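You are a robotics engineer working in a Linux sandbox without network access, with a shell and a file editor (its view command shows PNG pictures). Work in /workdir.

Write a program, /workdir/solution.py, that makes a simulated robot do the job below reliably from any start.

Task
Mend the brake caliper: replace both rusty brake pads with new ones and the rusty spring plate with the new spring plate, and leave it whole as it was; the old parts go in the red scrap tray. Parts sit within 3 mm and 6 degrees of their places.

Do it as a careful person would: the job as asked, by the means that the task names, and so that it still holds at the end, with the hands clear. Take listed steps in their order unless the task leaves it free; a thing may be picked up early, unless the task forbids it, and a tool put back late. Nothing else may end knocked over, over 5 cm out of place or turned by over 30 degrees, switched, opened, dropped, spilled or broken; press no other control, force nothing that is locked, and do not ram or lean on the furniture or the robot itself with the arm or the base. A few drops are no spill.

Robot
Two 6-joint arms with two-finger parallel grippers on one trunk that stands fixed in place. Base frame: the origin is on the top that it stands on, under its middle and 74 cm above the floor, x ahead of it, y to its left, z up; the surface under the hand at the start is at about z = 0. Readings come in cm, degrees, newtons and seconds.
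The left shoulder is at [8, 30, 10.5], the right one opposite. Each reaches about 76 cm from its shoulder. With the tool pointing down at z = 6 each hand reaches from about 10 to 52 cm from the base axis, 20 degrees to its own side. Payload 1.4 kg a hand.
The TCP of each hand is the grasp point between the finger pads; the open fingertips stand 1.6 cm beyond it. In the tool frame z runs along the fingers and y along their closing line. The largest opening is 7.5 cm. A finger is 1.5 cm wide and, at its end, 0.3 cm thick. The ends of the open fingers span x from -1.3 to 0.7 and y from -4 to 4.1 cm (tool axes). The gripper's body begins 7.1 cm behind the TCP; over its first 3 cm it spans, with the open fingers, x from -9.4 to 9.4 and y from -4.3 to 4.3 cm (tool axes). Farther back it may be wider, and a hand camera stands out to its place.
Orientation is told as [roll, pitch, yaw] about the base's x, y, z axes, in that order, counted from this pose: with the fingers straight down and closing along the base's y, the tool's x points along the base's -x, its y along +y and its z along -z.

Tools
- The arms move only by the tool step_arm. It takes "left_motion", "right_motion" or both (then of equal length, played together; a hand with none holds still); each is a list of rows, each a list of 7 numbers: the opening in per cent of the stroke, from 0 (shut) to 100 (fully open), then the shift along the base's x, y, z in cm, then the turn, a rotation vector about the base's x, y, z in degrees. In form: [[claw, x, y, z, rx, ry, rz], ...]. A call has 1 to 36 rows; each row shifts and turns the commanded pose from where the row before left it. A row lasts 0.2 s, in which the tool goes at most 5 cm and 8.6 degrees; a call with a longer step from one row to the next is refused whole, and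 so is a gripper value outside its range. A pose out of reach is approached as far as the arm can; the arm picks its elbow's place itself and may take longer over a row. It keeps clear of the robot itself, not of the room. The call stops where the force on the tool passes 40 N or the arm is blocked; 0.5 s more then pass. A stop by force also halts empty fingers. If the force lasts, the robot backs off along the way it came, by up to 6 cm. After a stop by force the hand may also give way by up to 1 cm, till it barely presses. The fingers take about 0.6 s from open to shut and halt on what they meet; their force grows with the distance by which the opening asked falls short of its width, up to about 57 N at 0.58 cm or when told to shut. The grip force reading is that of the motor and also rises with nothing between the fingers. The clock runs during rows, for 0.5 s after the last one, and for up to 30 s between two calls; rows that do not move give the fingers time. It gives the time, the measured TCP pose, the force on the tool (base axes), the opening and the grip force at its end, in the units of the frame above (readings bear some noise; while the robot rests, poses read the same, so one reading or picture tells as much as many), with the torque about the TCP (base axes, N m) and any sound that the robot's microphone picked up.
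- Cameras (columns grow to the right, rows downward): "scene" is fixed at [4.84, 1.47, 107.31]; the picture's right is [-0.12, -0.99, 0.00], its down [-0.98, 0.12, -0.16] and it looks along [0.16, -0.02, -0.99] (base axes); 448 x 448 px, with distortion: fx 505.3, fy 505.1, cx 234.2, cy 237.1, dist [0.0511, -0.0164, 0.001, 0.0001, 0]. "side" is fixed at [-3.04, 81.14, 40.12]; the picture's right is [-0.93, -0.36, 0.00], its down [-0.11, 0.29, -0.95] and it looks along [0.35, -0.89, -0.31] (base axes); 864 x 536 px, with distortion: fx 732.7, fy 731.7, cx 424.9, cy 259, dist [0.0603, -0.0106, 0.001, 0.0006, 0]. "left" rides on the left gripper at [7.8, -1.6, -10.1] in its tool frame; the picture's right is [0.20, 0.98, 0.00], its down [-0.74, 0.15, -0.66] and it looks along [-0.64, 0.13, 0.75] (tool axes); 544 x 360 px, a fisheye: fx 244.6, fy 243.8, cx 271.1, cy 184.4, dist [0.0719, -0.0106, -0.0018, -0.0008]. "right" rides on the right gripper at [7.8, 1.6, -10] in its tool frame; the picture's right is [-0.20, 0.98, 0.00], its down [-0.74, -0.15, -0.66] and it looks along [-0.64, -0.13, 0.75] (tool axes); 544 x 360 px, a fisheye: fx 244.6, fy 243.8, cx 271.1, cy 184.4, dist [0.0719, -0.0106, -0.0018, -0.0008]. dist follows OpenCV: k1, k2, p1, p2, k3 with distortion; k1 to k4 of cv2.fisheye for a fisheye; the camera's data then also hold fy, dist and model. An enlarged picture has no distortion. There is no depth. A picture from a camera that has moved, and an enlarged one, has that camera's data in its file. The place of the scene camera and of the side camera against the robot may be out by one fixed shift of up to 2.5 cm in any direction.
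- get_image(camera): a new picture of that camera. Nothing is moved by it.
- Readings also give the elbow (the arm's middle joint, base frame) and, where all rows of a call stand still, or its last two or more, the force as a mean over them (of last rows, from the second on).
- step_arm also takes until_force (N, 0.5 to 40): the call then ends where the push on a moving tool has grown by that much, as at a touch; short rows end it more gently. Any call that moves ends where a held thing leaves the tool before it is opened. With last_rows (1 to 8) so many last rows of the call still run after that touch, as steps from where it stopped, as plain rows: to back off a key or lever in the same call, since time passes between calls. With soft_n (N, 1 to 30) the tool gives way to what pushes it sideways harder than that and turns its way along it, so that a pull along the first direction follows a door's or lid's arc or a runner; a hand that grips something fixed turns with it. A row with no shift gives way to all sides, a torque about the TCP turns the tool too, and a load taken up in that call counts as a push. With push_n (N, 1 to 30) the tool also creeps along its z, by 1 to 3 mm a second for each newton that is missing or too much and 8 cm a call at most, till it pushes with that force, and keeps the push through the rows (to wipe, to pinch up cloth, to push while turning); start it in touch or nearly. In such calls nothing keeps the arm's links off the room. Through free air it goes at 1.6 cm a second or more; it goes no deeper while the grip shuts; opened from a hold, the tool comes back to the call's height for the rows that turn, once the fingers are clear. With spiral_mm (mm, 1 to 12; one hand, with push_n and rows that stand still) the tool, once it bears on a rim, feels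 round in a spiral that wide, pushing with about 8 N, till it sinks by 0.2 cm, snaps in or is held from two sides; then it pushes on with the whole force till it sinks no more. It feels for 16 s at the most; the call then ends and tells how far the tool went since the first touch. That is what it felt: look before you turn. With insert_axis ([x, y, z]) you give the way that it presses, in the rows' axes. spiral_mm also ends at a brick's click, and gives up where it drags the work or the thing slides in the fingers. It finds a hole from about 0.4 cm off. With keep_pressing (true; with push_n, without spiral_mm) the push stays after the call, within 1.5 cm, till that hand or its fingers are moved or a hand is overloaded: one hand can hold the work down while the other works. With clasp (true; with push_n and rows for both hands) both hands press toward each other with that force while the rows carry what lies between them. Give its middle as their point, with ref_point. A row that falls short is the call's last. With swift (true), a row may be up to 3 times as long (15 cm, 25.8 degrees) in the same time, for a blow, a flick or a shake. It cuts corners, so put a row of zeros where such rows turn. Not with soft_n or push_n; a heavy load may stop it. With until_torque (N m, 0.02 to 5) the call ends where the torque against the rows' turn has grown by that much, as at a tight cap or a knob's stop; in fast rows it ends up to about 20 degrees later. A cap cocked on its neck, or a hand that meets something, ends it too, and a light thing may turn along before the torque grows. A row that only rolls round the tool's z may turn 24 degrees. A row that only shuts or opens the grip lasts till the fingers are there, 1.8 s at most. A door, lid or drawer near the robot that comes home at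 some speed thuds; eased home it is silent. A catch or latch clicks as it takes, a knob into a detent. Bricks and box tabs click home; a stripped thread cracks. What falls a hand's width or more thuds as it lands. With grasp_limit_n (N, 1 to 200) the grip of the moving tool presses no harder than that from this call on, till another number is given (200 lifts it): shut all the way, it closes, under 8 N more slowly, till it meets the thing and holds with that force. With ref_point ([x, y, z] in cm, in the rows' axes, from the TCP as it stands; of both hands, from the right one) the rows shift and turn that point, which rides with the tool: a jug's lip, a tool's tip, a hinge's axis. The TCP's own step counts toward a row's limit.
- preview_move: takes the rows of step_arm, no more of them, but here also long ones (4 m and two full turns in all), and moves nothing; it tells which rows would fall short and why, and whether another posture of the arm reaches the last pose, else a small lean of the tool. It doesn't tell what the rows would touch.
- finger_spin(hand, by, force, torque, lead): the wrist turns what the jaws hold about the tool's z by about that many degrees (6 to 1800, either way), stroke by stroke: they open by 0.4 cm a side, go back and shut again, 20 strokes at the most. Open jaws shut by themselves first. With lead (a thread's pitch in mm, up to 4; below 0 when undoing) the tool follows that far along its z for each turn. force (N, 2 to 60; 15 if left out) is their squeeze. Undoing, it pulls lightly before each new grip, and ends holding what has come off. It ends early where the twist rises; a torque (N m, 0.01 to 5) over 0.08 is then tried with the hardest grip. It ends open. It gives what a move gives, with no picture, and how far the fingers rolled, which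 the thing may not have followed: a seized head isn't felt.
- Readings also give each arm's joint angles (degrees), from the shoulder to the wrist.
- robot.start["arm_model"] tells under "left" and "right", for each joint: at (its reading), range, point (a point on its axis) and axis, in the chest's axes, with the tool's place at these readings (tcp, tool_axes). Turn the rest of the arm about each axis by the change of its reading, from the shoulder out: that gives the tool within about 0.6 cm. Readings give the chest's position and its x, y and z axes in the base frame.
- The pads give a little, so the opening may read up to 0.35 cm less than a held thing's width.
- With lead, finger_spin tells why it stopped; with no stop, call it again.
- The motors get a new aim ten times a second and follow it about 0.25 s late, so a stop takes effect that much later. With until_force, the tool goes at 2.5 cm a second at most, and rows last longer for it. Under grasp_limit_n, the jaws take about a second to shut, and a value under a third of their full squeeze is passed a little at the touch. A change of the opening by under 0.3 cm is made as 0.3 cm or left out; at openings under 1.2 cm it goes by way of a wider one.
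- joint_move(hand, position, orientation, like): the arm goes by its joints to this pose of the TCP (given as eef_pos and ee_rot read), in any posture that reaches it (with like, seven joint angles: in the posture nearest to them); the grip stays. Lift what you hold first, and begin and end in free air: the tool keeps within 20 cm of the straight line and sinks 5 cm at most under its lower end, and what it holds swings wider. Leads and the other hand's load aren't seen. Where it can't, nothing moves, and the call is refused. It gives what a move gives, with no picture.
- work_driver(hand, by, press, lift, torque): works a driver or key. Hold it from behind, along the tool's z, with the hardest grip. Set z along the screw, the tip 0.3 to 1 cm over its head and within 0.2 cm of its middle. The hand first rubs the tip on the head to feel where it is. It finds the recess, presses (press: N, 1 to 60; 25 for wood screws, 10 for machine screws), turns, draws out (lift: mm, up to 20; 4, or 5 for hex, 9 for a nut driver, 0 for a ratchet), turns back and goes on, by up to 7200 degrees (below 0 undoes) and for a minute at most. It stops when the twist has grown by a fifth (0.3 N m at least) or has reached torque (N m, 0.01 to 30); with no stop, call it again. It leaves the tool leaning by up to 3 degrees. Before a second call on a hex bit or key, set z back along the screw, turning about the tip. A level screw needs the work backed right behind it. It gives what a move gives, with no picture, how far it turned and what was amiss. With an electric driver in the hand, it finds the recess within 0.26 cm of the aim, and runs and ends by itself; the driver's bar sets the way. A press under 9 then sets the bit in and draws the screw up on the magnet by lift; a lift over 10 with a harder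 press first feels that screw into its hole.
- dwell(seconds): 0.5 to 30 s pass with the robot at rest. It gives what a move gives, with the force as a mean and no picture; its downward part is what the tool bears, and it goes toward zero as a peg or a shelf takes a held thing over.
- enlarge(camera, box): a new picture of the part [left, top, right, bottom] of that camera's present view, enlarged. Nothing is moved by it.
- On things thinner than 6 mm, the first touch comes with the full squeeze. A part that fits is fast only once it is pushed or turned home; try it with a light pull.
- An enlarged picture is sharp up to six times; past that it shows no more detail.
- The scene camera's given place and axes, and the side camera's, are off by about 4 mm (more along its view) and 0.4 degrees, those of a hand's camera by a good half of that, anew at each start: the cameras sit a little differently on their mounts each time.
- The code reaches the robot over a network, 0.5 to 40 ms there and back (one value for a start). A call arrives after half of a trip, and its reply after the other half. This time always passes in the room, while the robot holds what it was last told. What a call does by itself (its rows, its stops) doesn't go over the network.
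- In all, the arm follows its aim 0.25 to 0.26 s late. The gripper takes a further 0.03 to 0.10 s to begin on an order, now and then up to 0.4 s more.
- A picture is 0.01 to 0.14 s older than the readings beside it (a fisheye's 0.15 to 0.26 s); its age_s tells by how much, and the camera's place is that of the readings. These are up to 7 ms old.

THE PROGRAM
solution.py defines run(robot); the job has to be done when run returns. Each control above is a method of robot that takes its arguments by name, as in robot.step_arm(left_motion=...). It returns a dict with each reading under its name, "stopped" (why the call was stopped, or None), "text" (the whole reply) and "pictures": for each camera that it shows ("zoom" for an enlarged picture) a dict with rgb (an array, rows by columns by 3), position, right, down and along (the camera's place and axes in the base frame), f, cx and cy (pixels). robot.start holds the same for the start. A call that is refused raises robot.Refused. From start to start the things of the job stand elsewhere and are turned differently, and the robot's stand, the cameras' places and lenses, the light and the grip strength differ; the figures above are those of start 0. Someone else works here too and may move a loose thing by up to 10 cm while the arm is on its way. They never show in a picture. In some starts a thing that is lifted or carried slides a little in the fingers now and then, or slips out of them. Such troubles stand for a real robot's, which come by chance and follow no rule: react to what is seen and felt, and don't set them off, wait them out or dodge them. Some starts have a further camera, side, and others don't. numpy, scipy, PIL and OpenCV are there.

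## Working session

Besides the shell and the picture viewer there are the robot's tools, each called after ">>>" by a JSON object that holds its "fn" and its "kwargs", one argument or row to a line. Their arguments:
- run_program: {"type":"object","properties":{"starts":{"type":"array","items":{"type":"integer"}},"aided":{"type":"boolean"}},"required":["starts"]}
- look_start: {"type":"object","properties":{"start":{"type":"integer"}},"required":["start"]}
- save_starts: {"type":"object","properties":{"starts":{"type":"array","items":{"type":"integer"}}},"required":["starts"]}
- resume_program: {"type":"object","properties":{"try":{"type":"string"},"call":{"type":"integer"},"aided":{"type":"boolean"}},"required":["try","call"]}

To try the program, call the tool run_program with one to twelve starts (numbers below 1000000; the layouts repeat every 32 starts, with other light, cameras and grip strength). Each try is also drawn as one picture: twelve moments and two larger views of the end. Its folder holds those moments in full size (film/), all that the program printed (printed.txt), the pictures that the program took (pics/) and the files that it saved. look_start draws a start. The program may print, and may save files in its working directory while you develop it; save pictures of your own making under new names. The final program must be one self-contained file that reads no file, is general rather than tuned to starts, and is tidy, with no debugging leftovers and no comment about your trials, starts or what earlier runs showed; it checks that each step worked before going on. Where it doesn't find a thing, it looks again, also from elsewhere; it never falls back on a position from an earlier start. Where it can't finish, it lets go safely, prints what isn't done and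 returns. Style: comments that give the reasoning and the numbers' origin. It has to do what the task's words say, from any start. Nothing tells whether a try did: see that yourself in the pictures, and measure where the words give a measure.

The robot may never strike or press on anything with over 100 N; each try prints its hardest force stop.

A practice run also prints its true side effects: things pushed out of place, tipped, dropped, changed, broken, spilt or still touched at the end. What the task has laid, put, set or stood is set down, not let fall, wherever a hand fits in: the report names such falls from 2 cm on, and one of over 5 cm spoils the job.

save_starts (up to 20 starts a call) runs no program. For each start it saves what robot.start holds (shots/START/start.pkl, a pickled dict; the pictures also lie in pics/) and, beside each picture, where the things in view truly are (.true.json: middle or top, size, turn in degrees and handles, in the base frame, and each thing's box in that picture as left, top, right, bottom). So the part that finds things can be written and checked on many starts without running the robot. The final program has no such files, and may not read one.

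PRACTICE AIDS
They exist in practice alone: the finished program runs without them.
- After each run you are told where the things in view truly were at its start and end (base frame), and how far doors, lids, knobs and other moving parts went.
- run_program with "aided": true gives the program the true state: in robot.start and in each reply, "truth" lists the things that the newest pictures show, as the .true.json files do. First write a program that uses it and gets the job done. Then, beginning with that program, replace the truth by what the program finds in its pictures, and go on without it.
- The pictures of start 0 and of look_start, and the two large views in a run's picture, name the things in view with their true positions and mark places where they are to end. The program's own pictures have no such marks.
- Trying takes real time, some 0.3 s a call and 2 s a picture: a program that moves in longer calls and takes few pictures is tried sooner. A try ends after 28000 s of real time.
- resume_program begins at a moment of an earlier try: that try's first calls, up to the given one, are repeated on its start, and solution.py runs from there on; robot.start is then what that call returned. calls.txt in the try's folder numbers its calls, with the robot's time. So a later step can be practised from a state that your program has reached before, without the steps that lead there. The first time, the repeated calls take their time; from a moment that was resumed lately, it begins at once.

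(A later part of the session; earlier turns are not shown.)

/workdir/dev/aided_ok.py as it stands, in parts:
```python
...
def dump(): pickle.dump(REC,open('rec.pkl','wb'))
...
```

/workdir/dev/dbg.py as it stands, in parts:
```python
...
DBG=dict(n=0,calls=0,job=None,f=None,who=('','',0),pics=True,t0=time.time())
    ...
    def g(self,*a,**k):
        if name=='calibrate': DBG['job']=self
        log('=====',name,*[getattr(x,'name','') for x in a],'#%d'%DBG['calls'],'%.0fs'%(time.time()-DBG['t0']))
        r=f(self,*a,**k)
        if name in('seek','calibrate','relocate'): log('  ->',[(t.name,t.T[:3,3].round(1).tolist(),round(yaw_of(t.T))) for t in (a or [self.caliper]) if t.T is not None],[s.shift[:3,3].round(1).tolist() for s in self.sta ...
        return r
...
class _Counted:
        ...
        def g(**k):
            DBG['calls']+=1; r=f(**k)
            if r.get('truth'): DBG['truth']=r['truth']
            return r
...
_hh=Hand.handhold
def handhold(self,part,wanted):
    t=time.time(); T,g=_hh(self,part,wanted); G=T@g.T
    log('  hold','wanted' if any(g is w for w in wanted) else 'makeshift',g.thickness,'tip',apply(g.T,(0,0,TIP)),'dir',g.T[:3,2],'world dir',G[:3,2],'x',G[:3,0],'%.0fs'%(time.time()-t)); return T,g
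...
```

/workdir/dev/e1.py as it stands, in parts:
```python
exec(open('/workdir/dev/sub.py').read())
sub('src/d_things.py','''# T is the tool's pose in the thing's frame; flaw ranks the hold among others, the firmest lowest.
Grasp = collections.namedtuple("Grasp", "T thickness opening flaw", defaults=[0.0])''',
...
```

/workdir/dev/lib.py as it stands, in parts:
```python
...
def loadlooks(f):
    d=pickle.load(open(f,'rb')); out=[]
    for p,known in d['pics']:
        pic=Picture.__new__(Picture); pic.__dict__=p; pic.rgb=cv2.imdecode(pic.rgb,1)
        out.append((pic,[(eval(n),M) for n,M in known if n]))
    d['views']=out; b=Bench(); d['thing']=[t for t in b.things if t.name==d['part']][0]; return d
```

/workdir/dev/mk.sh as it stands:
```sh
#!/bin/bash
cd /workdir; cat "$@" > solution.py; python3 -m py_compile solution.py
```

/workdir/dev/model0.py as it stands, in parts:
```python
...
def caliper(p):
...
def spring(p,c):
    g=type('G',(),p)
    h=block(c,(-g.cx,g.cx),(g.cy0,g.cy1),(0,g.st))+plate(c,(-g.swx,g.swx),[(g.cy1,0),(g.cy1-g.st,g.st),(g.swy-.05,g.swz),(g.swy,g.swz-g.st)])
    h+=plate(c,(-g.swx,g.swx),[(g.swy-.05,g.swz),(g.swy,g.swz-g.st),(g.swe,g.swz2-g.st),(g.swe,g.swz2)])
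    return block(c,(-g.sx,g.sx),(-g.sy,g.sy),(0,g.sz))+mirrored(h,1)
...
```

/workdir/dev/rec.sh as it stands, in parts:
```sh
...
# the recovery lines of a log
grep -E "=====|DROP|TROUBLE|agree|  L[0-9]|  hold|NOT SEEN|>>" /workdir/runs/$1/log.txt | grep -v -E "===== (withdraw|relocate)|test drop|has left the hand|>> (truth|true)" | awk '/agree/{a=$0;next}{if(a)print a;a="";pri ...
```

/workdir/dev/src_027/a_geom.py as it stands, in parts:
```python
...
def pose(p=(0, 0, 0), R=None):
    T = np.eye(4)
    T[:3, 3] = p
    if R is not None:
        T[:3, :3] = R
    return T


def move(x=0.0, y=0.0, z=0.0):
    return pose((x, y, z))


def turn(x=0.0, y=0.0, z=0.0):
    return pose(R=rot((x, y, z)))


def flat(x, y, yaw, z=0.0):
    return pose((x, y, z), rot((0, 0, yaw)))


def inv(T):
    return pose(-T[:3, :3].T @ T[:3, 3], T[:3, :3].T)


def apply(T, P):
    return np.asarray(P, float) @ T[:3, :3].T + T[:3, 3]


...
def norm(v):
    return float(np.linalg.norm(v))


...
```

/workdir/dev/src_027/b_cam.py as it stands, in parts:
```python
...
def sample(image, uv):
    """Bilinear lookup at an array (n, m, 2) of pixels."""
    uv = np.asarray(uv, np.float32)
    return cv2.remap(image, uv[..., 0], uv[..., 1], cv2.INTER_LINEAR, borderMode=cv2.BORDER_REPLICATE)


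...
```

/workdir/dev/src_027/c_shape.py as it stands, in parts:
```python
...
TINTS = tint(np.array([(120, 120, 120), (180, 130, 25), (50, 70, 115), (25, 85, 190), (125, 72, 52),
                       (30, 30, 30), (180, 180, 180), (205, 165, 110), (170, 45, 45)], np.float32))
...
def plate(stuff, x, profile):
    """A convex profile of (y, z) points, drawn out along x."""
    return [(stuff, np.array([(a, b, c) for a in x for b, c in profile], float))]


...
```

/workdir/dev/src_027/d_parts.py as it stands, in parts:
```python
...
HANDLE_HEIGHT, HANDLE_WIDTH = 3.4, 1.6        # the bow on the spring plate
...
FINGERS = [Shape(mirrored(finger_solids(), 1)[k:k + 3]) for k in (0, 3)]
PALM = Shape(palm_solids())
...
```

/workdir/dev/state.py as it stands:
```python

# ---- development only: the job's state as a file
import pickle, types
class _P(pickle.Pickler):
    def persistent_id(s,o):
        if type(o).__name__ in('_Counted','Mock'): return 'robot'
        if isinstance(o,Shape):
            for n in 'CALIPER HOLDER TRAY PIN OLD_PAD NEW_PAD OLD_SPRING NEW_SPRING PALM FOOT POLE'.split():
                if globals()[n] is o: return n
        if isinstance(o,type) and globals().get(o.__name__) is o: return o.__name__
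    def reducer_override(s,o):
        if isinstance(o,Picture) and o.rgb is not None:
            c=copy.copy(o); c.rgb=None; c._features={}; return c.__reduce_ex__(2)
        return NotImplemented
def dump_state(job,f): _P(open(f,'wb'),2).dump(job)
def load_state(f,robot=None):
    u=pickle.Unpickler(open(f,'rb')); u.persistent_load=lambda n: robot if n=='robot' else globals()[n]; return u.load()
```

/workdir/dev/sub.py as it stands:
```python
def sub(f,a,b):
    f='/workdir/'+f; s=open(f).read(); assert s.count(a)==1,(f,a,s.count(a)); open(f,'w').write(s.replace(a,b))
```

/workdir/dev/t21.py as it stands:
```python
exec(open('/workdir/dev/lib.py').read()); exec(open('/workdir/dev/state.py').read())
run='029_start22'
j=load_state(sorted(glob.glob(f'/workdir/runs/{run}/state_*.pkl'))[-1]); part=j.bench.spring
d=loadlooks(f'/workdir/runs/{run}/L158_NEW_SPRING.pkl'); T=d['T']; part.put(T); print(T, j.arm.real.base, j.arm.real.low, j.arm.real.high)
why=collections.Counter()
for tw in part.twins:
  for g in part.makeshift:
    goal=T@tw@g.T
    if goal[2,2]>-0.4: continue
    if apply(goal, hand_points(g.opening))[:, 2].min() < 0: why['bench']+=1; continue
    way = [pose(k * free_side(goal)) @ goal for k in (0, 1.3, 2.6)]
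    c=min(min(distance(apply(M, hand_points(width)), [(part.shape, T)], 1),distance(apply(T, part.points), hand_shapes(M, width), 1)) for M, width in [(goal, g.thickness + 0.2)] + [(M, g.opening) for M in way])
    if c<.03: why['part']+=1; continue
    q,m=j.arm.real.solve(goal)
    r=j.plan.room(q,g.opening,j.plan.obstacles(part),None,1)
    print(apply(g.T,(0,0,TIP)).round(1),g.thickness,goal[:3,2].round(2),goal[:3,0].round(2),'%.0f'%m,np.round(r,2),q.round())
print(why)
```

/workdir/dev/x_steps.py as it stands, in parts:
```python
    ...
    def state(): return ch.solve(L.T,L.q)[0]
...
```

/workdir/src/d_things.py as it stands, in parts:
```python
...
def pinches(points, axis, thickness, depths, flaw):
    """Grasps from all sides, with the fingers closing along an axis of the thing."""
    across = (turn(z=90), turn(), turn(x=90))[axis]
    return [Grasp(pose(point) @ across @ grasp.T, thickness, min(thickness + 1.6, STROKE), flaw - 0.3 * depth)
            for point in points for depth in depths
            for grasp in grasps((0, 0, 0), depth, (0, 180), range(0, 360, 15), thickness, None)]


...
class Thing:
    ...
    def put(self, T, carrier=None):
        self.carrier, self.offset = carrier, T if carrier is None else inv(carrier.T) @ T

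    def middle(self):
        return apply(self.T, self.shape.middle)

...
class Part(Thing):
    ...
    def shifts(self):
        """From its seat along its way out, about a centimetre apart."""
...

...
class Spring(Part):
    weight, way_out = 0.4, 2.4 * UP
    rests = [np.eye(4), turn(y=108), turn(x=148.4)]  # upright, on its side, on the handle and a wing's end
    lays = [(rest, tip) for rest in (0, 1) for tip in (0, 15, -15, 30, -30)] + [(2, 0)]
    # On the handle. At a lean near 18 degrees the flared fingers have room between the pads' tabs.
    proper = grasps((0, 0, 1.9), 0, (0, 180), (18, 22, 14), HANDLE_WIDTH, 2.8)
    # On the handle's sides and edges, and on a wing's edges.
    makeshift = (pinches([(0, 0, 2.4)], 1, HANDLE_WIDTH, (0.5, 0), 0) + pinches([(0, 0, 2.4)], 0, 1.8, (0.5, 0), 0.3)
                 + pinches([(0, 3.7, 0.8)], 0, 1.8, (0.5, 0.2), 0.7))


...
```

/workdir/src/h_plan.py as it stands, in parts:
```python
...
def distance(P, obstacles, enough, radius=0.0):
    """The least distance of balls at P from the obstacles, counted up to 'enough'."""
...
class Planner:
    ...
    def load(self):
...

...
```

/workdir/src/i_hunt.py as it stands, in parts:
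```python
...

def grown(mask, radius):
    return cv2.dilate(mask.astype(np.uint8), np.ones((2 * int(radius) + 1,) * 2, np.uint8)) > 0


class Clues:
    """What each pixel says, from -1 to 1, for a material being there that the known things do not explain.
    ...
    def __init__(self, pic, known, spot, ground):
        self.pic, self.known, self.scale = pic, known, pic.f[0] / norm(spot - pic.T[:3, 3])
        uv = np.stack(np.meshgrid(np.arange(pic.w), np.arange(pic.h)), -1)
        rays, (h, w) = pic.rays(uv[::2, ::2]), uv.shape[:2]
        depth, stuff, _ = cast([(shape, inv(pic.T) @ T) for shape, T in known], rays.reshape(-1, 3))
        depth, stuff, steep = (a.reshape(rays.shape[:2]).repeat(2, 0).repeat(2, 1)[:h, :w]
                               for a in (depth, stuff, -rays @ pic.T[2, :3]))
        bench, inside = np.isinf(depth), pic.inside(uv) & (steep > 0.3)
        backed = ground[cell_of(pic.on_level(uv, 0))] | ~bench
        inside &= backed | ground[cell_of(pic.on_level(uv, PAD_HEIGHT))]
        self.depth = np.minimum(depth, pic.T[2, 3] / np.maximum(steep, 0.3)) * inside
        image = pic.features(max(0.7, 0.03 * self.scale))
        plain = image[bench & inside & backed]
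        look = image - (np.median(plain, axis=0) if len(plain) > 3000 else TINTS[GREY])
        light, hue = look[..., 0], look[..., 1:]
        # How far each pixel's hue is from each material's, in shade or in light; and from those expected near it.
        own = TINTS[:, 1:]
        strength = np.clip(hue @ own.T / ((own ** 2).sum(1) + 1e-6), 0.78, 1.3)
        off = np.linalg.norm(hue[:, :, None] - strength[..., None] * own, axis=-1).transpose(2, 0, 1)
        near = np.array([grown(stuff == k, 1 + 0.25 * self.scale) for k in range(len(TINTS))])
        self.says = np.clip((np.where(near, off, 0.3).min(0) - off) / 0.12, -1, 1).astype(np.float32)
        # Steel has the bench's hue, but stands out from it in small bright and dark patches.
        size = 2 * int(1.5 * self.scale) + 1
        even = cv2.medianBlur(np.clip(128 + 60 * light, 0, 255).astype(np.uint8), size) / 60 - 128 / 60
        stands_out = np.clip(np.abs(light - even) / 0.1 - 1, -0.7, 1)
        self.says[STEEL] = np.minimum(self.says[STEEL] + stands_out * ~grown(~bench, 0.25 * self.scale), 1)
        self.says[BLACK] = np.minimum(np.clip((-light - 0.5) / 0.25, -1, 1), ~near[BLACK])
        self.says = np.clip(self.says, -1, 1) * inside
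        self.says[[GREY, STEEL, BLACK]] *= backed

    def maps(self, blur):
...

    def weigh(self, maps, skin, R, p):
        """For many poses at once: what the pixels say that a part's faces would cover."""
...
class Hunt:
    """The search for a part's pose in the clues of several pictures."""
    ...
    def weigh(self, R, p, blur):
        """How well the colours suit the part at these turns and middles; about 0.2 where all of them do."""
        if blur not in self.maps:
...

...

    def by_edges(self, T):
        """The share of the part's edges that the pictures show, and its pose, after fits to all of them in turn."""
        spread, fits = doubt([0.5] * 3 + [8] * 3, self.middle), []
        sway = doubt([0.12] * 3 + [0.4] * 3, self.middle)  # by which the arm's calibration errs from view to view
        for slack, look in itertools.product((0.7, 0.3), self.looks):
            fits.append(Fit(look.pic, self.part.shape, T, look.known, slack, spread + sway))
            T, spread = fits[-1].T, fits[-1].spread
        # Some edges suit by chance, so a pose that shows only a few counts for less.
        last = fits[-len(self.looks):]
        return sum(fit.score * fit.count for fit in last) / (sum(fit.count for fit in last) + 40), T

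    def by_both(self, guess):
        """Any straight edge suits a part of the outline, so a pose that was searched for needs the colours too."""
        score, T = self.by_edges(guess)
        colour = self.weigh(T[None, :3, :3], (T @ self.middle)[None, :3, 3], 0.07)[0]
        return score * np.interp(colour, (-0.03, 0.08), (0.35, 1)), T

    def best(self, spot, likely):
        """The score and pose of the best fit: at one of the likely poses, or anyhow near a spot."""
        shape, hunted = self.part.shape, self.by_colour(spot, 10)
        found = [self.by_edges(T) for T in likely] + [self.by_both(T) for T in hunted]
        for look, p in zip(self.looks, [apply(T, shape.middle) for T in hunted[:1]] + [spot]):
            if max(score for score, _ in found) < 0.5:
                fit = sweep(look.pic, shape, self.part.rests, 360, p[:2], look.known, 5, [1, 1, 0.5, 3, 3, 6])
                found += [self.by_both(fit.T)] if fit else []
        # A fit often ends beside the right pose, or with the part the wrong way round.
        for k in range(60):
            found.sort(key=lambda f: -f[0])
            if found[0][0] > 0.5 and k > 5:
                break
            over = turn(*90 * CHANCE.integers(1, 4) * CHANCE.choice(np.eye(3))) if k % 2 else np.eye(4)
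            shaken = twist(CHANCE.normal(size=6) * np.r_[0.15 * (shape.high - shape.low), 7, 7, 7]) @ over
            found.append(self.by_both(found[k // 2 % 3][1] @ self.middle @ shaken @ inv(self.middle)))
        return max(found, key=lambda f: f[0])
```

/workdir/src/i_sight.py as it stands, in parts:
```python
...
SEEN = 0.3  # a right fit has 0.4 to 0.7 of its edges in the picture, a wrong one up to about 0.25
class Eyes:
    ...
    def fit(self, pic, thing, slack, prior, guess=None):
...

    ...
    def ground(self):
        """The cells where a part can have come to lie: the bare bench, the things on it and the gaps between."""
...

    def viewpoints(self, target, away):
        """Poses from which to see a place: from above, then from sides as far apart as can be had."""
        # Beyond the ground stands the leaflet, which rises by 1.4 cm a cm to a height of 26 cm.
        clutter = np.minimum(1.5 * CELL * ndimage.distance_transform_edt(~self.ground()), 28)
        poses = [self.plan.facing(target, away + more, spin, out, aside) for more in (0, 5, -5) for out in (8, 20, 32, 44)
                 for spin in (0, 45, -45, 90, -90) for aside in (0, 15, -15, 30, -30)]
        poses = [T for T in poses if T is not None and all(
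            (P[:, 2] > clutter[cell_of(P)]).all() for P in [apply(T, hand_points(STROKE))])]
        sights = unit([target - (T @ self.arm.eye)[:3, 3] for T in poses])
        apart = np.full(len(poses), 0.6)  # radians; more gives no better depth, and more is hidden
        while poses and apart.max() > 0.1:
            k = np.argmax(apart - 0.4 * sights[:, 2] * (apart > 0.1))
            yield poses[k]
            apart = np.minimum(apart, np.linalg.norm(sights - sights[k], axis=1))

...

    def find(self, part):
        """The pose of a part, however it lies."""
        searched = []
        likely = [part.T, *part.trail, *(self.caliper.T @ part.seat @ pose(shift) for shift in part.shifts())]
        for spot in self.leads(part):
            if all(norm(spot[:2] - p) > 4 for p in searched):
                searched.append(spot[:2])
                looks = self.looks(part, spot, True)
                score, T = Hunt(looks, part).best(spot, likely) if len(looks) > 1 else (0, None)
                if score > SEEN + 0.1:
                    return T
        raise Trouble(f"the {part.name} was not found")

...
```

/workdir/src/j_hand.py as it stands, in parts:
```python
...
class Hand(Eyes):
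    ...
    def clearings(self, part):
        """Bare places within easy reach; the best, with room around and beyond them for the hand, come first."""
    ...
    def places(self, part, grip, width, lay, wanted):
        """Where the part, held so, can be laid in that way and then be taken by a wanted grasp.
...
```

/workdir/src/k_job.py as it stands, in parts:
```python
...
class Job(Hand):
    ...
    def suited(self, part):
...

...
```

```bash
cd /workdir && cp -r src dev/src_029 && cat > dev/e2.py <<'EOF'
exec(open('/workdir/dev/sub.py').read())
sub('src/i_hunt.py','''def grown(mask, radius):''','''# How pale and how rich each material's hue comes out in the pictures, as shares of that in TINTS.
PALEST, RICHEST = np.array([(0, 0), (0.55, 0.9), (0.25, 0.65), (0.45, 0.9), (0.72, 1.15),
                            (0, 0), (0, 0), (0.55, 1.25), (0.55, 1)], np.float32).T


def grown(mask, radius):''')
sub('src/i_hunt.py','''        # How far each pixel's hue is from each material's, in shade or in light; and from those expected near it.
        own = TINTS[:, 1:]
        strength = np.clip(hue @ own.T / ((own ** 2).sum(1) + 1e-6), 0.78, 1.3)
''','''        # How far each pixel's hue is from each material's, which glare washes out; and from those expected near it.
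        own, glare = TINTS[:, 1:], np.interp(light, (0, 0.25), (1, 0.55))[..., None]
        strength = np.clip(hue @ own.T / ((own ** 2).sum(1) + 1e-6), glare * PALEST, RICHEST)
''')
EOF
python3 dev/e2.py && cat > dev/t24.py <<'EOF'
exec(open('/workdir/dev/lib.py').read()); exec(open('/workdir/dev/state.py').read())
import random
rows=pickle.load(open('/workdir/dev/lrows.pkl','rb')); random.seed(0); groups=collections.defaultdict(list)
def lost(d):
    kn=[apply(M,s.middle) for s,M in d['views'][0][1] if s is d['thing'].shape]
    return [np.array(c) for c,_,_ in d['truth'] if all(norm(k-c)>2.2 for k in kn)]
if not os.path.exists('/workdir/dev/lset.pkl'):
    for n,_,_ in rows:
        d=loadlooks(f'/workdir/runs/{n}.pkl'); c=lost(d)
        if len(c)!=1: continue
        near=norm(np.array(d['spot'][:2])-c[0][:2])<10
        groups[(n.split('/')[0],d['part'],tuple((c[0]/2).round()),near)].append(n)
    S=[]
    for k,v in groups.items(): S+=[(n,k[3]) for n in (v[:2] if k[3] and k[1]=='new pad' else v[:1] if k[3] else random.sample(v,min(len(v),4 if k[1]=='new pad' else 1)))]
    pickle.dump(S,open('/workdir/dev/lset.pkl','wb')); print(len(S),sum(n for _,n in S)); sys.exit()
S=pickle.load(open('/workdir/dev/lset.pkl','rb')); k=int(sys.argv[1]); out={}
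for n,near in S[k::2]:
    f=f'/workdir/runs/{n}.pkl'; d=loadlooks(f); th=d['thing']; j=load_state(sorted(glob.glob(os.path.dirname(f)+'/state_*.pkl'))[0]); g=j.ground(); c=lost(d)[0]
    spot=np.r_[d['spot'][:2], np.interp(norm(d['spot'][:2] - j.caliper.T[:2, 3]), (6, 16), (8, 2))]
    t=time.time(); H=Hunt([Clues(p,kn,spot,g) for p,kn in d['views']],th); C=[]
    def be(T,_f=H.by_edges):
        s,T=_f(T); C.append((s,T)); return s,T
    H.by_edges=be
    likely=[d['seat']@pose(x) for x in th.shifts()]+([d['T']] if d['T'] is not None else [])
    s,T=H.best(spot,likely); out[n]=dict(C=C,c=c,nl=len(likely),near=near,spot=spot)
    print(n.ljust(30),'near' if near else 'far ','%.2f e%.1f'%(s,norm(apply(T,th.shape.middle)-c)),'%.0fs'%(time.time()-t),flush=True)
    pickle.dump(out,open(f'/workdir/dev/cand{k}.pkl','wb'))
EOF
rm -f dev/lset.pkl; python3 dev/t24.py
```

```text
113 76
```

```bash
cd /workdir && export OMP_NUM_THREADS=1 OPENBLAS_NUM_THREADS=1 && (python3 dev/t24.py 0 > dev/t24_0.txt 2>&1 &) && (python3 dev/t24.py 1 > dev/t24_1.txt 2>&1 &) ; sleep 5; cat > dev/e3.py <<'EOF'
exec(open('/workdir/dev/sub.py').read())
sub('src/i_sight.py','''for more in (0, 5, -5) for out in (8, 20, 32, 44)
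                 for spin''','''for more in (0, 5, -5)
                 for out in (-4, 8, 20, 32, 44) for spin''')
sub('src/i_sight.py','''    def find(self, part):
        """The pose of a part, however it lies."""
        searched = []
        likely = [part.T, *part.trail, *(self.caliper.T @ part.seat @ pose(shift) for shift in part.shifts())]
''','''    def fallen(self, part):
        """A part's pose, lowered until it meets the bench or a thing."""
        obstacles, T = self.plan.obstacles(part), part.T
        for _ in range(80):
            P = apply(move(z=-0.5) @ T, part.points)
            if min(P[:, 2].min(), distance(P, obstacles, 1)) > 0:
                T = move(z=-0.5) @ T
        return T

    def find(self, part):
        """The pose of a part, however it lies."""
        part.put(self.fallen(part), part.carrier)
        searched = []
        likely = [part.T, *part.trail, *(self.caliper.T @ part.seat @ pose(shift) for shift in part.shifts())]
''')
sub('dev/dbg.py','''    t=time.time(); T,g=_hh(self,part,wanted); G=T@g.T''','''    t=time.time()
    try: T,g=_hh(self,part,wanted)
    except Trouble: dump_state(self,'noroom_%03d.pkl'%DBG['calls']); raise
    G=T@g.T''')
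EOF
python3 dev/e3.py; sleep 500; cat dev/t24_?.txt
```

```text
027_start28/L026_PIN           near 0.56 e0.4 7s
027_start28/L044_PIN           near 0.48 e0.3 15s
027_start28/L058_OLD_PAD       near 0.44 e0.3 30s
027_start28/L154_OLD_PAD       far  0.15 e51.5 28s
027_start30/L049_PIN           far  0.38 e4.0 14s
027_start30/L069_OLD_PAD       near 0.58 e0.7 6s
027_start5/L036_PIN            near 0.61 e1.0 48s
027_start9/L028_PIN            near 0.64 e1.4 4s
027_start9/L050_PIN            near 0.52 e0.5 4s
027_start9/L076_OLD_PAD        near 0.52 e0.5 6s
027_start9/L099_NEW_SPRING     near 0.49 e0.4 25s
027_start9/L117_PIN            near 0.60 e0.3 6s
028_start14/L032_PIN           far  0.33 e22.7 12s
028_start20/L031_PIN           near 0.57 e0.7 6s
028_start22/L044_PIN           near 0.62 e1.1 6s
028_start22/L065_OLD_PAD       near 0.60 e1.2 5s
028_start28/L030_PIN           near 0.68 e1.2 6s
028_start28/L041_OLD_SPRING    far  0.55 e1.5 5s
028_start28/L051_OLD_PAD       far  0.19 e28.9 15s
028_start3/L048_PIN            near 0.60 e1.0 5s
028_start3/L065_OLD_PAD        near 0.61 e0.9 5s
028_start3/L088_NEW_PAD        near 0.21 e15.7 13s
028_start5/L032_PIN            near 0.51 e0.6 11s
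029_start15/L040_PIN           near 0.71 e0.9 5s
029_start15/L058_OLD_PAD       near 0.69 e0.7 5s
029_start15/L075_OLD_PAD       near 0.52 e0.8 5s
029_start15/L105_NEW_PAD       far  0.26 e18.1 30s
029_start15/L095_NEW_PAD       far  0.18 e34.9 31s
029_start15/L103_NEW_PAD       near 0.46 e0.9 35s
029_start20/L037_PIN           near 0.52 e0.8 4s
029_start20/L055_OLD_PAD       near 0.52 e0.7 5s
029_start20/L076_NEW_PAD       near 0.41 e0.6 22s
029_start20/L120_NEW_PAD       far  0.23 e22.9 33s
029_start20/L168_NEW_PAD       far  0.17 e23.1 36s
029_start22/L039_PIN           near 0.60 e0.5 4s
027_start28/L039_PIN           far  0.12 e42.6 14s
027_start28/L054_OLD_SPRING    near 0.62 e0.4 5s
027_start28/L062_OLD_PAD       near 0.40 e0.1 30s
027_start30/L041_PIN           near 0.39 e0.5 16s
027_start30/L055_PIN           near 0.55 e0.7 7s
027_start5/L030_PIN            far  0.17 e21.5 13s
027_start5/L047_PIN            near 0.60 e0.6 4s
027_start9/L040_PIN            near 0.66 e0.7 4s
027_start9/L056_OLD_SPRING     near 0.57 e0.4 5s
```

```bash
cd /workdir && sleep 570; cat dev/t24_?.txt | wc -l
```

```text
66
```

```bash
cd /workdir && while pgrep -f t24.py >/dev/null; do sleep 5; done; cat dev/t24_?.txt | wc -l; cat dev/t24_?.txt | awk '{e=substr($4,2)+0; if (($2=="near" && (e>2 || $3<0.45)) || (e>2 && $3>0.28)) print}' | sort
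```

```text
66
027_start28/L058_OLD_PAD       near 0.44 e0.3 30s
027_start28/L062_OLD_PAD       near 0.40 e0.1 30s
027_start30/L041_PIN           near 0.39 e0.5 16s
027_start30/L049_PIN           far  0.38 e4.0 14s
028_start14/L032_PIN           far  0.33 e22.7 12s
028_start3/L088_NEW_PAD        near 0.21 e15.7 13s
029_start20/L076_NEW_PAD       near 0.41 e0.6 22s
029_start30/L180_NEW_PAD       near 0.36 e0.4 29s
```

```bash
cd /workdir && tail -n 3 dev/t24_?.txt; pgrep -fa t24; free -m | head -2
```

```text
==> dev/t24_0.txt <==
029_start5/L132_NEW_PAD        near 0.45 e0.7 36s
029_start5/L257_NEW_PAD        far  0.47 e0.7 32s
029_start5/L332_NEW_PAD        far  0.18 e10.5 34s

==> dev/t24_1.txt <==
027_start5/L047_PIN            near 0.60 e0.6 4s
027_start9/L040_PIN            near 0.66 e0.7 4s
027_start9/L056_OLD_SPRING     near 0.57 e0.4 5s
               total        used        free      shared  buff/cache   available
Mem:            3984         323        3683          13         202        3660
```

```bash
cd /workdir && export OMP_NUM_THREADS=1 OPENBLAS_NUM_THREADS=1 && dmesg 2>/dev/null | tail -3; sed -i 's/^for n,near in S\[k::2\]:/if os.path.exists(f"\/workdir\/dev\/cand{k}.pkl"): out=pickle.load(open(f"\/workdir\/dev\/cand{k}.pkl","rb"))\nimport resource; resource.setrlimit(resource.RLIMIT_AS,(3<<30,3<<30))\nfor n,near in [s for s in S[k::2] if s[0] not in out]:/' dev/t24.py && timeout 100 python3 dev/t24.py 1 2>&1 | tail -20
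```

```text
027_start9/L082_NEW_PAD        near 0.27 e0.5 22s
027_start9/L102_NEW_SPRING     far  0.12 e32.8 14s
027_start9/L124_PIN            near 0.54 e0.3 6s
028_start15/L031_PIN           far  0.15 e24.4 15s
028_start22/L038_PIN           near 0.59 e0.6 4s
028_start22/L056_OLD_PAD       near 0.49 e0.9 32s
```

```bash
cd /workdir && export OMP_NUM_THREADS=1 OPENBLAS_NUM_THREADS=1 && rm dev/cand1.pkl && sed -i "s/'%.0fs'%(time.time()-t),flush=True)/'%.0fs'%(time.time()-t),resource.getrusage(0).ru_maxrss>>10,'MB',flush=True)/" dev/t24.py && (python3 -X faulthandler dev/t24.py 1 > dev/t24_1.txt 2>&1; echo "rc $?" >> dev/t24_1.txt) & sleep 240; cat /workdir/dev/t24_1.txt
```

```text
027_start28/L039_PIN           far  0.12 e42.6 12s 446 MB
027_start28/L054_OLD_SPRING    near 0.62 e0.4 5s 612 MB
027_start28/L062_OLD_PAD       near 0.40 e0.1 24s 904 MB
027_start30/L041_PIN           near 0.39 e0.5 13s 1062 MB
027_start30/L055_PIN           near 0.55 e0.7 6s 1141 MB
027_start5/L030_PIN            far  0.17 e21.5 12s 1379 MB
027_start5/L047_PIN            near 0.60 e0.6 4s 1603 MB
027_start9/L040_PIN            near 0.66 e0.7 4s 1819 MB
027_start9/L056_OLD_SPRING     near 0.57 e0.4 5s 2037 MB
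027_start9/L082_NEW_PAD        near 0.29 e0.5 22s 2297 MB
027_start9/L102_NEW_SPRING     far  0.12 e34.4 13s 2452 MB
027_start9/L124_PIN            near 0.54 e0.3 6s 2583 MB
028_start15/L031_PIN           far  0.18 e24.3 9s 2583 MB
028_start22/L038_PIN           near 0.57 e0.6 4s 2583 MB
028_start22/L056_OLD_PAD       near 0.49 e0.9 32s 2583 MB
028_start22/L089_NEW_SPRING    far  0.26 e0.3 20s 2583 MB
028_start28/L036_PIN           near 0.68 e0.8 4s 2583 MB
028_start28/L043_OLD_SPRING    near 0.56 e1.4 5s 2631 MB
Traceback (most recent call last):
  File "/workdir/dev/t24.py", line 22, in <module>
    t=time.time(); H=Hunt([Clues(p,kn,spot,g) for p,kn in d['views']],th); C=[]
                           ~~~~~^^^^^^^^^^^^^
  File "/workdir/src/i_hunt.py", line 38, in __init__
    off = np.linalg.norm(hue[:, :, None] - strength[..., None] * own, axis=-1).transpose(2, 0, 1)
                         ~~~~~~~~~~~~~~~~^~~~~~~~~~~~~~~~~~~~~~~~~~~
numpy._core._exceptions._ArrayMemoryError: Unable to allocate 40.6 MiB for an array with shape (544, 544, 9, 2) and data type float64
rc 1
```

```bash
cd /workdir && export OMP_NUM_THREADS=1 OPENBLAS_NUM_THREADS=1 && sed -i "s/^    pickle.dump(out,open/    del H,be; import gc; gc.collect(); pickle.dump(out,open/" dev/t24.py && sed -i '/Traceback/,$d' dev/t24_1.txt && (python3 dev/t24.py 1 >> dev/t24_1.txt 2>&1 &); cat > dev/t25.py <<'EOF'
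exec(open('/workdir/dev/lib.py').read()); exec(open('/workdir/dev/state.py').read())
# features of the candidates
F=pickle.load(open('/workdir/dev/feat.pkl','rb')) if os.path.exists('/workdir/dev/feat.pkl') else {}
for k in (0,1):
  for n,o in pickle.load(open(f'/workdir/dev/cand{k}.pkl','rb')).items():
    if n in F: continue
    f=f'/workdir/runs/{n}.pkl'; d=loadlooks(f); th=d['thing']; j=load_state(sorted(glob.glob(os.path.dirname(f)+'/state_*.pkl'))[0]); g=j.ground()
    H=Hunt([Clues(p,kn,o['spot'],g) for p,kn in d['views']],th); H.maps[0]=[np.ones_like(l.says) for l in H.looks]
    Ts=np.array([T for _,T in o['C']]); R,p=Ts[:,:3,:3],(Ts@H.middle)[:,:3,3]
    col=H.weigh(R,p,.07); vis=H.weigh(R,p,0)
    known=[(s,M) for s,M in d['views'][0][1] if s not in(PALM,*FINGERS)]
    deep=[-min(distance(P,known,0),P[:,2].min()) for T in Ts for P in [apply(T,th.points)]]
    err=[norm(x-o['c']) for x in p]
    F[n]=np.c_[[s for s,_ in o['C']],col,vis,deep,err,np.arange(len(p))<o['nl']]
pickle.dump(F,open('/workdir/dev/feat.pkl','wb')); print(len(F))
EOF
rm -f dev/feat.pkl; python3 dev/t25.py
```

```text
81
```

```bash
cd /workdir && export OMP_NUM_THREADS=1 && for i in $(seq 110); do pgrep -f "t24.py 1" >/dev/null || break; sleep 5; done; python3 dev/t25.py; cat > dev/t26.py <<'EOF'
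import pickle,numpy as np,sys
np.set_printoptions(precision=2,suppress=True,linewidth=200)
F=pickle.load(open('/workdir/dev/feat.pkl','rb'))
R=[];W=[]
for n,f in sorted(F.items()):
    ok=f[:,4]<1.7
    if ok.any():
        r=f[ok]; r=r[r[:,0].argmax()]
        if r[0]>.25: R.append((n,r))
    for w in f[f[:,4]>3]:
        if w[0]>.33: W.append((n,w))
def show(n,r): print(n[-24:].ljust(24),'edge %.2f col %.3f vis %.3f mean %5.2f deep %.2f err %.1f %s'%(r[0],r[1],r[2],r[1]/max(r[2],1e-3),r[3],r[4],'likely' if r[5] else ''))
print('RIGHT',len(R))
for kind in ('PIN','OLD_PAD','NEW_PAD','OLD_SPRING','NEW_SPRING'):
    v=np.array([r for n,r in R if n.endswith(kind)]); print(kind,len(v),'edge',np.percentile(v[:,0],[0,20,50]),'vis',np.percentile(v[:,2],[0,20,50]),'mean',np.percentile(v[:,1]/np.maximum(v[:,2],1e-3),[0,10,20,50]),'deep',np.percentile(v[:,3],[50,80,90,100]))
print('WRONG',len(W))
seen=set()
for n,w in sorted(W,key=lambda x:-x[1][0]):
    if n not in seen and (w[2]>.03 or w[5]) and w[3]<.8+9*w[5] and len(seen)<40: seen.add(n); show(n,w)
EOF
python3 dev/t26.py
```

```text
113
RIGHT 80
PIN 32 edge [0.41 0.53 0.6 ] vis [0.08 0.22 0.24] mean [0.17 0.35 0.46 0.65] deep [0.   0.   0.31 0.52]
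OLD_PAD 20 edge [0.4  0.49 0.53] vis [0.1  0.17 0.28] mean [0.25 0.36 0.45 0.7 ] deep [0.19 0.21 0.25 0.33]
NEW_PAD 12 edge [0.42 0.48 0.52] vis [0.11 0.13 0.18] mean [0.12 0.16 0.19 0.32] deep [0.15 0.18 0.38 0.53]
OLD_SPRING 13 edge [0.44 0.51 0.55] vis [0.1  0.18 0.21] mean [0.55 0.76 0.77 0.87] deep [0.07 0.12 0.17 0.2 ]
NEW_SPRING 3 edge [0.5  0.52 0.55] vis [0.11 0.15 0.21] mean [0.   0.02 0.04 0.09] deep [0.09 0.2  0.23 0.27]
WRONG 66
029_start15/L171_NEW_PAD edge 0.62 col -0.090 vis 0.052 mean -1.74 deep 0.70 err 18.5 likely
028_start14/L032_PIN     edge 0.60 col -0.047 vis 0.061 mean -0.76 deep 0.76 err 16.0 
029_start15/L169_NEW_PAD edge 0.60 col -0.079 vis 0.043 mean -1.82 deep 0.70 err 18.5 likely
027_start30/L049_PIN     edge 0.55 col 0.029 vis 0.055 mean  0.53 deep 0.00 err 4.0 
029_start15/L105_NEW_PAD edge 0.48 col -0.114 vis 0.068 mean -1.68 deep 0.70 err 18.7 
027_start28/L062_OLD_PAD edge 0.45 col -0.187 vis 0.285 mean -0.65 deep 0.48 err 12.2 
029_start30/L276_NEW_PAD edge 0.43 col -0.066 vis 0.065 mean -1.01 deep 0.41 err 28.8 likely
029_start3/L037_PIN      edge 0.43 col 0.066 vis 0.112 mean  0.59 deep 0.53 err 4.5 
029_start3/L116_NEW_PAD  edge 0.40 col -0.101 vis 0.152 mean -0.66 deep 0.80 err 15.2 
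029_start5/L332_NEW_PAD  edge 0.40 col -0.111 vis 0.079 mean -1.41 deep 0.54 err 14.0 
029_start30/L245_NEW_PAD edge 0.40 col -0.232 vis 0.199 mean -1.17 deep 0.61 err 25.1 
029_start30/L081_PIN     edge 0.37 col 0.003 vis 0.085 mean  0.03 deep 0.49 err 22.8 
029_start5/L120_NEW_PAD  edge 0.37 col -0.028 vis 0.097 mean -0.29 deep 0.53 err 7.0 
027_start9/L028_PIN      edge 0.36 col -0.029 vis 0.233 mean -0.12 deep 0.00 err 4.3 
029_start20/L269_NEW_PAD edge 0.36 col -0.101 vis 0.091 mean -1.11 deep 0.37 err 23.6 
029_start20/L055_OLD_PAD edge 0.36 col 0.119 vis 0.242 mean  0.49 deep 0.22 err 4.6 
028_start15/L031_PIN     edge 0.36 col 0.003 vis 0.131 mean  0.03 deep 0.56 err 23.6 
9_start5/L058_OLD_SPRING edge 0.34 col 0.065 vis 0.114 mean  0.57 deep 0.00 err 3.3 
027_start9/L117_PIN      edge 0.33 col 0.027 vis 0.194 mean  0.14 deep 0.07 err 4.3 likely
```

```bash
cd /workdir && cat > dev/t27.py <<'EOF'
import pickle,numpy as np
F=pickle.load(open('/workdir/dev/feat.pkl','rb'))
for xs,ys in [((-.03,.08),(.35,1)),((-.04,0,.08),(.35,.85,1)),((-.05,0,.05),(.3,.8,1)),((-.06,.02),(.3,1)),((-.06,0,.1),(.3,.85,1.05))]:
    R=[];W=[];miss=[]
    for n,f in F.items():
        s=f[:,0]*np.interp(f[:,1],xs,ys); k=s.argmax()
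        (R if f[k,4]<2 else W).append((round(s[k],2),n[-22:]))
    print(xs,ys,len(R),'\n  right low',sorted(R)[:4],'\n  wrong high',sorted(W)[::-1][:4])
EOF
python3 dev/t27.py | sed 's/np.float64//g'; cat dev/t24_?.txt | awk '{e=substr($4,2)+0; if (($2=="near" && e>2)) print}' | sort
```

```text
(-0.03, 0.08) (0.35, 1) 79 
  right low [((0.26), 'tart22/L089_NEW_SPRING'), ((0.34), '27_start9/L082_NEW_PAD'), ((0.35), '9_start30/L180_NEW_PAD'), ((0.37), '027_start30/L041_PIN')] 
  wrong high [((0.39), '027_start30/L049_PIN'), ((0.33), '028_start14/L032_PIN'), ((0.25), '029_start30/L045_PIN'), ((0.24), '29_start5/L120_NEW_PAD')]
(-0.04, 0, 0.08) (0.35, 0.85, 1) 79 
  right low [((0.39), '27_start9/L082_NEW_PAD'), ((0.4), '7_start28/L062_OLD_PAD'), ((0.42), 'tart22/L089_NEW_SPRING'), ((0.44), '027_start30/L041_PIN')] 
  wrong high [((0.5), '027_start30/L049_PIN'), ((0.36), '9_start30/L240_NEW_PAD'), ((0.33), '028_start14/L032_PIN'), ((0.32), '029_start30/L081_PIN')]
(-0.05, 0, 0.05) (0.3, 0.8, 1) 80 
  right low [((0.12), '29_start3/L116_NEW_PAD'), ((0.4), '7_start28/L062_OLD_PAD'), ((0.4), 'tart22/L089_NEW_SPRING'), ((0.41), '27_start9/L082_NEW_PAD')] 
  wrong high [((0.51), '027_start30/L049_PIN'), ((0.34), '9_start30/L240_NEW_PAD'), ((0.33), '028_start14/L032_PIN'), ((0.31), '29_start5/L120_NEW_PAD')]
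(-0.06, 0.02) (0.3, 1) 80 
  right low [((0.13), '29_start3/L116_NEW_PAD'), ((0.4), '7_start28/L062_OLD_PAD'), ((0.41), 'tart22/L089_NEW_SPRING'), ((0.42), '27_start9/L082_NEW_PAD')] 
  wrong high [((0.55), '027_start30/L049_PIN'), ((0.35), '9_start30/L240_NEW_PAD'), ((0.34), '29_start5/L120_NEW_PAD'), ((0.34), '028_start14/L032_PIN')]
(-0.06, 0, 0.1) (0.3, 0.85, 1.05) 80 
  right low [((0.14), '29_start3/L116_NEW_PAD'), ((0.39), '27_start9/L082_NEW_PAD'), ((0.42), '7_start28/L062_OLD_PAD'), ((0.42), 'tart22/L089_NEW_SPRING')] 
  wrong high [((0.5), '027_start30/L049_PIN'), ((0.37), '9_start30/L240_NEW_PAD'), ((0.34), '028_start14/L032_PIN'), ((0.32), '029_start30/L081_PIN')]
028_start3/L088_NEW_PAD        near 0.21 e15.7 13s
029_start30/L045_PIN           near 0.25 e3.4 13s 672 MB
029_start5/L120_NEW_PAD        near 0.23 e6.2 30s 909 MB
```

```bash
cd /workdir && cat > dev/e4.py <<'EOF'
exec(open('/workdir/dev/sub.py').read())
sub('src/i_hunt.py','''    def by_edges(self, T):
        """The share of the part's edges that the pictures show, and its pose, after fits to all of them in turn."""
''','''    def by_edges(self, T):
        """The share of the part's edges that the pictures show, and its pose, after fits to all of them in turn.

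        Any straight edge suits a part of the outline, so the share is cut where the colours speak against the pose.
        """
''')
sub('src/i_hunt.py','''        return sum(fit.score * fit.count for fit in last) / (sum(fit.count for fit in last) + 40), T

    def by_both(self, guess):
        """Any straight edge suits a part of the outline, so a pose that was searched for needs the colours too."""
        score, T = self.by_edges(guess)
        colour = self.weigh(T[None, :3, :3], (T @ self.middle)[None, :3, 3], 0.07)[0]
        return score * np.interp(colour, (-0.03, 0.08), (0.35, 1)), T
''','''        share = sum(fit.score * fit.count for fit in last) / (sum(fit.count for fit in last) + 40)
        colour = self.weigh(T[None, :3, :3], (T @ self.middle)[None, :3, 3], 0.07)[0]
        return share * np.interp(colour, (-0.05, 0, 0.05), (0.3, 0.8, 1)), T
''')
sub('src/i_hunt.py','''found = [self.by_edges(T) for T in likely] + [self.by_both(T) for T in hunted]''','''found = [self.by_edges(T) for T in likely + hunted]''')
sub('src/i_hunt.py','''found += [self.by_both(fit.T)]''','''found += [self.by_edges(fit.T)]''')
sub('src/i_hunt.py','''found.append(self.by_both(''','''found.append(self.by_edges(''')
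sub('src/i_sight.py','''if score > SEEN + 0.1:
                    return T''','''if score > SEEN + 0.08:
                    return T''')
sub('src/d_things.py','''    # On the handle's sides and edges, and on a wing's edges.
''','''    # On the handle's sides and edges, on a wing's edges, and from the handle's top to the plate.
''')
sub('src/d_things.py','''+ pinches([(0, 3.7, 0.8)], 0, 1.8, (0.5, 0.2), 0.7))''','''+ pinches([(0, 3.7, 0.8)], 0, 1.8, (0.5, 0.2), 0.7)
                 + pinches([(0, 0.6, HANDLE_HEIGHT / 2)], 2, HANDLE_HEIGHT, (0.5, 0), 1.2))''')
EOF
python3 dev/e4.py; python3 dev/t21.py | awk '$0 ~ / 3.4 /'; cat > dev/t28.py <<'EOF'
exec(open('/workdir/dev/lib.py').read()); exec(open('/workdir/dev/state.py').read())
# how often can a part that lies at a random place be taken, and be brought to a wanted grasp?
rng=np.random.default_rng(int(sys.argv[2])); 
for run in sys.argv[1].split(','):
  j=load_state(sorted(glob.glob(f'/workdir/runs/{run}/state_*.pkl'))[0]); C=j.caliper.T
  for part,src in ((j.bench.spring,j.bench.spring.middle()),(j.bench.pads[0],j.bench.pads[0].middle()),(j.bench.pins[0],np.r_[j.clearings(j.bench.pins[0])[0],0])):
    keep=part.carrier,part.offset; res=collections.Counter(); t=time.time()
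    for rest in range(len(part.rests)):
      for k in range(8):
        while 1:
            p=src[:2]+rng.uniform()*(C[:2,3]-src[:2])+rng.normal(size=2)*4; T=flat(*p,rng.uniform(0,360))@part.rests[rest]
            if distance(apply(T,part.points),j.plan.obstacles(part),1)>.1: break
        part.put(T); j.tried=[]; want=j.suited(part)
        try:
            T,g=j.handhold(part,want); r='direct' if any(g is w for w in want) else 'onward' if any(any(j.places(part,inv(g.T),g.thickness,l,want)) for l in part.lays) else 'blind'
        except Trouble: r='none'
        res[rest,r]+=1
    part.carrier,part.offset=keep
    print(run,part.name,sorted(res.items()),'%.0fs'%(time.time()-t),flush=True)
EOF
export OMP_NUM_THREADS=1; (timeout 550 python3 dev/t28.py 029_start22,029_start5 0 & timeout 550 python3 dev/t28.py 029_start3,029_start20 1; wait)
```

```text
[0.5 0.7 1.7] 3.4 [ 0.39 -0.01 -0.92] [ 0.55 -0.8   0.25] 13 0.34 [-44. -47. 162.  50.  75.  85.]
[0.5 0.6 1.7] 3.4 [ 0.24  0.2  -0.95] [ 0.63 -0.77  0.  ] 7 -0.23 [-17. -47. 158.  54.  97. 112.]
[0.5 0.6 1.7] 3.4 [ 0.24  0.2  -0.95] [-0.63  0.77  0.  ] 25 0.36 [ 15. -26. 150.  46. 104. -36.]
[0.  0.6 1.7] 3.4 [ 0.52 -0.22 -0.82] [ 0.43 -0.77  0.48] 14 0.6 [-65. -30. 162.  48.  57.  60.]
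[0.  0.6 1.7] 3.4 [ 0.39 -0.01 -0.92] [ 0.55 -0.8   0.25] 14 0.35 [-45. -48. 161.  52.  74.  84.]
[0.  0.6 1.7] 3.4 [ 0.24  0.2  -0.95] [ 0.63 -0.77  0.  ] 7 -0.32 [-16. -48. 157.  56.  97. 112.]
[0.  0.6 1.7] 3.4 [ 0.07  0.39 -0.92] [ 0.67 -0.7  -0.25] -19 -0.85 [  6. -33. 151.  62. 113. 137.]
[0.  0.6 1.7] 3.4 [-0.11  0.56 -0.82] [ 0.67 -0.57 -0.48] -38 -0.17 [ 18. -14. 143.  70. 119. 156.]
[0.  0.6 1.7] 3.4 [-0.28  0.69 -0.67] [ 0.62 -0.41 -0.67] -52 0.25 [ 23.   5. 135.  79. 121. 170.]
[0.  0.6 1.7] 3.4 [-0.11  0.56 -0.82] [-0.67  0.57  0.48] 27 0.44 [ 25.  10. 133.  61. 116. -16.]
[0.  0.6 1.7] 3.4 [ 0.07  0.39 -0.92] [-0.67  0.7   0.25] 33 0.72 [ 22.  -8. 142.  53. 112. -25.]
[0.  0.6 1.7] 3.4 [ 0.24  0.2  -0.95] [-0.63  0.77  0.  ] 26 0.83 [ 16. -26. 150.  48. 104. -36.]
[0.  0.6 1.7] 3.4 [ 0.39 -0.01 -0.92] [-0.55  0.8  -0.25] 19 0.5 [  3. -44. 156.  46.  90. -50.]
[0.  0.6 1.7] 3.4 [ 0.52 -0.22 -0.82] [-0.43  0.77 -0.48] 15 0.16 [-22. -53. 160.  49.  67. -72.]
[0.  0.6 1.7] 3.4 [ 0.62 -0.41 -0.67] [-0.28  0.69 -0.67] 13 0.36 [ -50.  -42.  160.   56.   44. -105.]
[-0.5  0.6  1.7] 3.4 [ 0.24  0.2  -0.95] [-0.63  0.77  0.  ] 23 0.36 [ 13. -29. 152.  47. 103. -39.]
[-0.5  0.5  1.7] 3.4 [ 0.39 -0.01 -0.92] [ 0.55 -0.8   0.25] 14 0.34 [-51. -46. 161.  51.  73.  78.]
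[-0.5  0.6  1.7] 3.4 [ 0.24  0.2  -0.95] [ 0.63 -0.77  0.  ] 14 -0.34 [-23. -49. 159.  55.  95. 105.]
[0.  0.6 1.7] 3.4 [-0.11  0.56 -0.82] [-0.67  0.57  0.48] 28 0.62 [ 24.   8. 135.  60. 117. -17.]
[0.  0.6 1.7] 3.4 [ 0.07  0.39 -0.92] [-0.67  0.7   0.25] 31 0.72 [ 21. -11. 144.  53. 112. -27.]
[0.  0.6 1.7] 3.4 [ 0.24  0.2  -0.95] [-0.63  0.77  0.  ] 24 0.83 [ 13. -30. 151.  49. 104. -39.]
[0.  0.6 1.7] 3.4 [ 0.39 -0.01 -0.92] [-0.55  0.8  -0.25] 19 0.14 [ -2. -46. 156.  48.  88. -55.]
[0.  0.6 1.7] 3.4 [ 0.52 -0.22 -0.82] [-0.43  0.77 -0.48] 16 0.08 [-29. -53. 159.  52.  64. -79.]
[0.  0.6 1.7] 3.4 [ 0.62 -0.41 -0.67] [-0.28  0.69 -0.67] 3 0.36 [ -57.  -38.  159.   60.   43. -115.]
[0.  0.6 1.7] 3.4 [ 0.52 -0.22 -0.82] [ 0.43 -0.77  0.48] 15 0.42 [-71. -27. 160.  50.  57.  53.]
[0.  0.6 1.7] 3.4 [ 0.39 -0.01 -0.92] [ 0.55 -0.8   0.25] 15 0.39 [-52. -46. 160.  53.  73.  77.]
[0.  0.6 1.7] 3.4 [ 0.24  0.2  -0.95] [ 0.63 -0.77  0.  ] 13 -0.43 [-23. -50. 158.  56.  95. 105.]
[0.  0.6 1.7] 3.4 [ 0.07  0.39 -0.92] [ 0.67 -0.7  -0.25] -14 -0.74 [  2. -36. 152.  62. 113. 133.]
[0.  0.6 1.7] 3.4 [-0.11  0.56 -0.82] [ 0.67 -0.57 -0.48] -35 -0.73 [ 15. -17. 145.  70. 120. 154.]
[0.  0.6 1.7] 3.4 [-0.28  0.69 -0.67] [ 0.62 -0.41 -0.67] -50 0.23 [ 21.   3. 137.  79. 122. 169.]
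029_start22 new spring plate [((0, 'direct'), 4), ((0, 'onward'), 4), ((1, 'onward'), 8), ((2, 'onward'), 8)] 32s
029_start22 new pad [((0, 'direct'), 6), ((0, 'onward'), 2), ((1, 'onward'), 8), ((2, 'onward'), 8)] 15s
029_start3 new spring plate [((0, 'direct'), 8), ((1, 'onward'), 8), ((2, 'blind'), 3), ((2, 'onward'), 5)] 47s
029_start22 pin [((0, 'direct'), 3), ((0, 'onward'), 5)] 4s
029_start3 new pad [((0, 'direct'), 3), ((0, 'onward'), 5), ((1, 'onward'), 8), ((2, 'none'), 1), ((2, 'onward'), 7)] 14s
029_start3 pin [((0, 'direct'), 6), ((0, 'onward'), 2)] 1s
029_start5 new spring plate [((0, 'direct'), 8), ((1, 'blind'), 1), ((1, 'onward'), 7), ((2, 'blind'), 1), ((2, 'onward'), 7)] 33s
029_start20 new spring plate [((0, 'direct'), 2), ((0, 'none'), 1), ((0, 'onward'), 5), ((1, 'none'), 5), ((1, 'onward'), 3), ((2, 'blind'), 2), ((2, 'none'), 1), ((2, 'onward'), 5)] 26s
029_start5 new pad [((0, 'direct'), 5), ((0, 'onward'), 3), ((1, 'onward'), 8), ((2, 'onward'), 8)] 12s
029_start5 pin [((0, 'direct'), 5), ((0, 'onward'), 3)] 3s
029_start20 new pad [((0, 'direct'), 6), ((0, 'onward'), 2), ((1, 'onward'), 8), ((2, 'onward'), 8)] 13s
029_start20 pin [((0, 'direct'), 7), ((0, 'onward'), 1)] 1s
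```

```bash
cd /workdir && dev/mk.sh src/*.py dev/state.py dev/dbg.py && rm -rf runs/00* runs/01* && df -h /workdir | tail -1
```

```text
/dev/vda        252G  4.7G   77G   6% /
```

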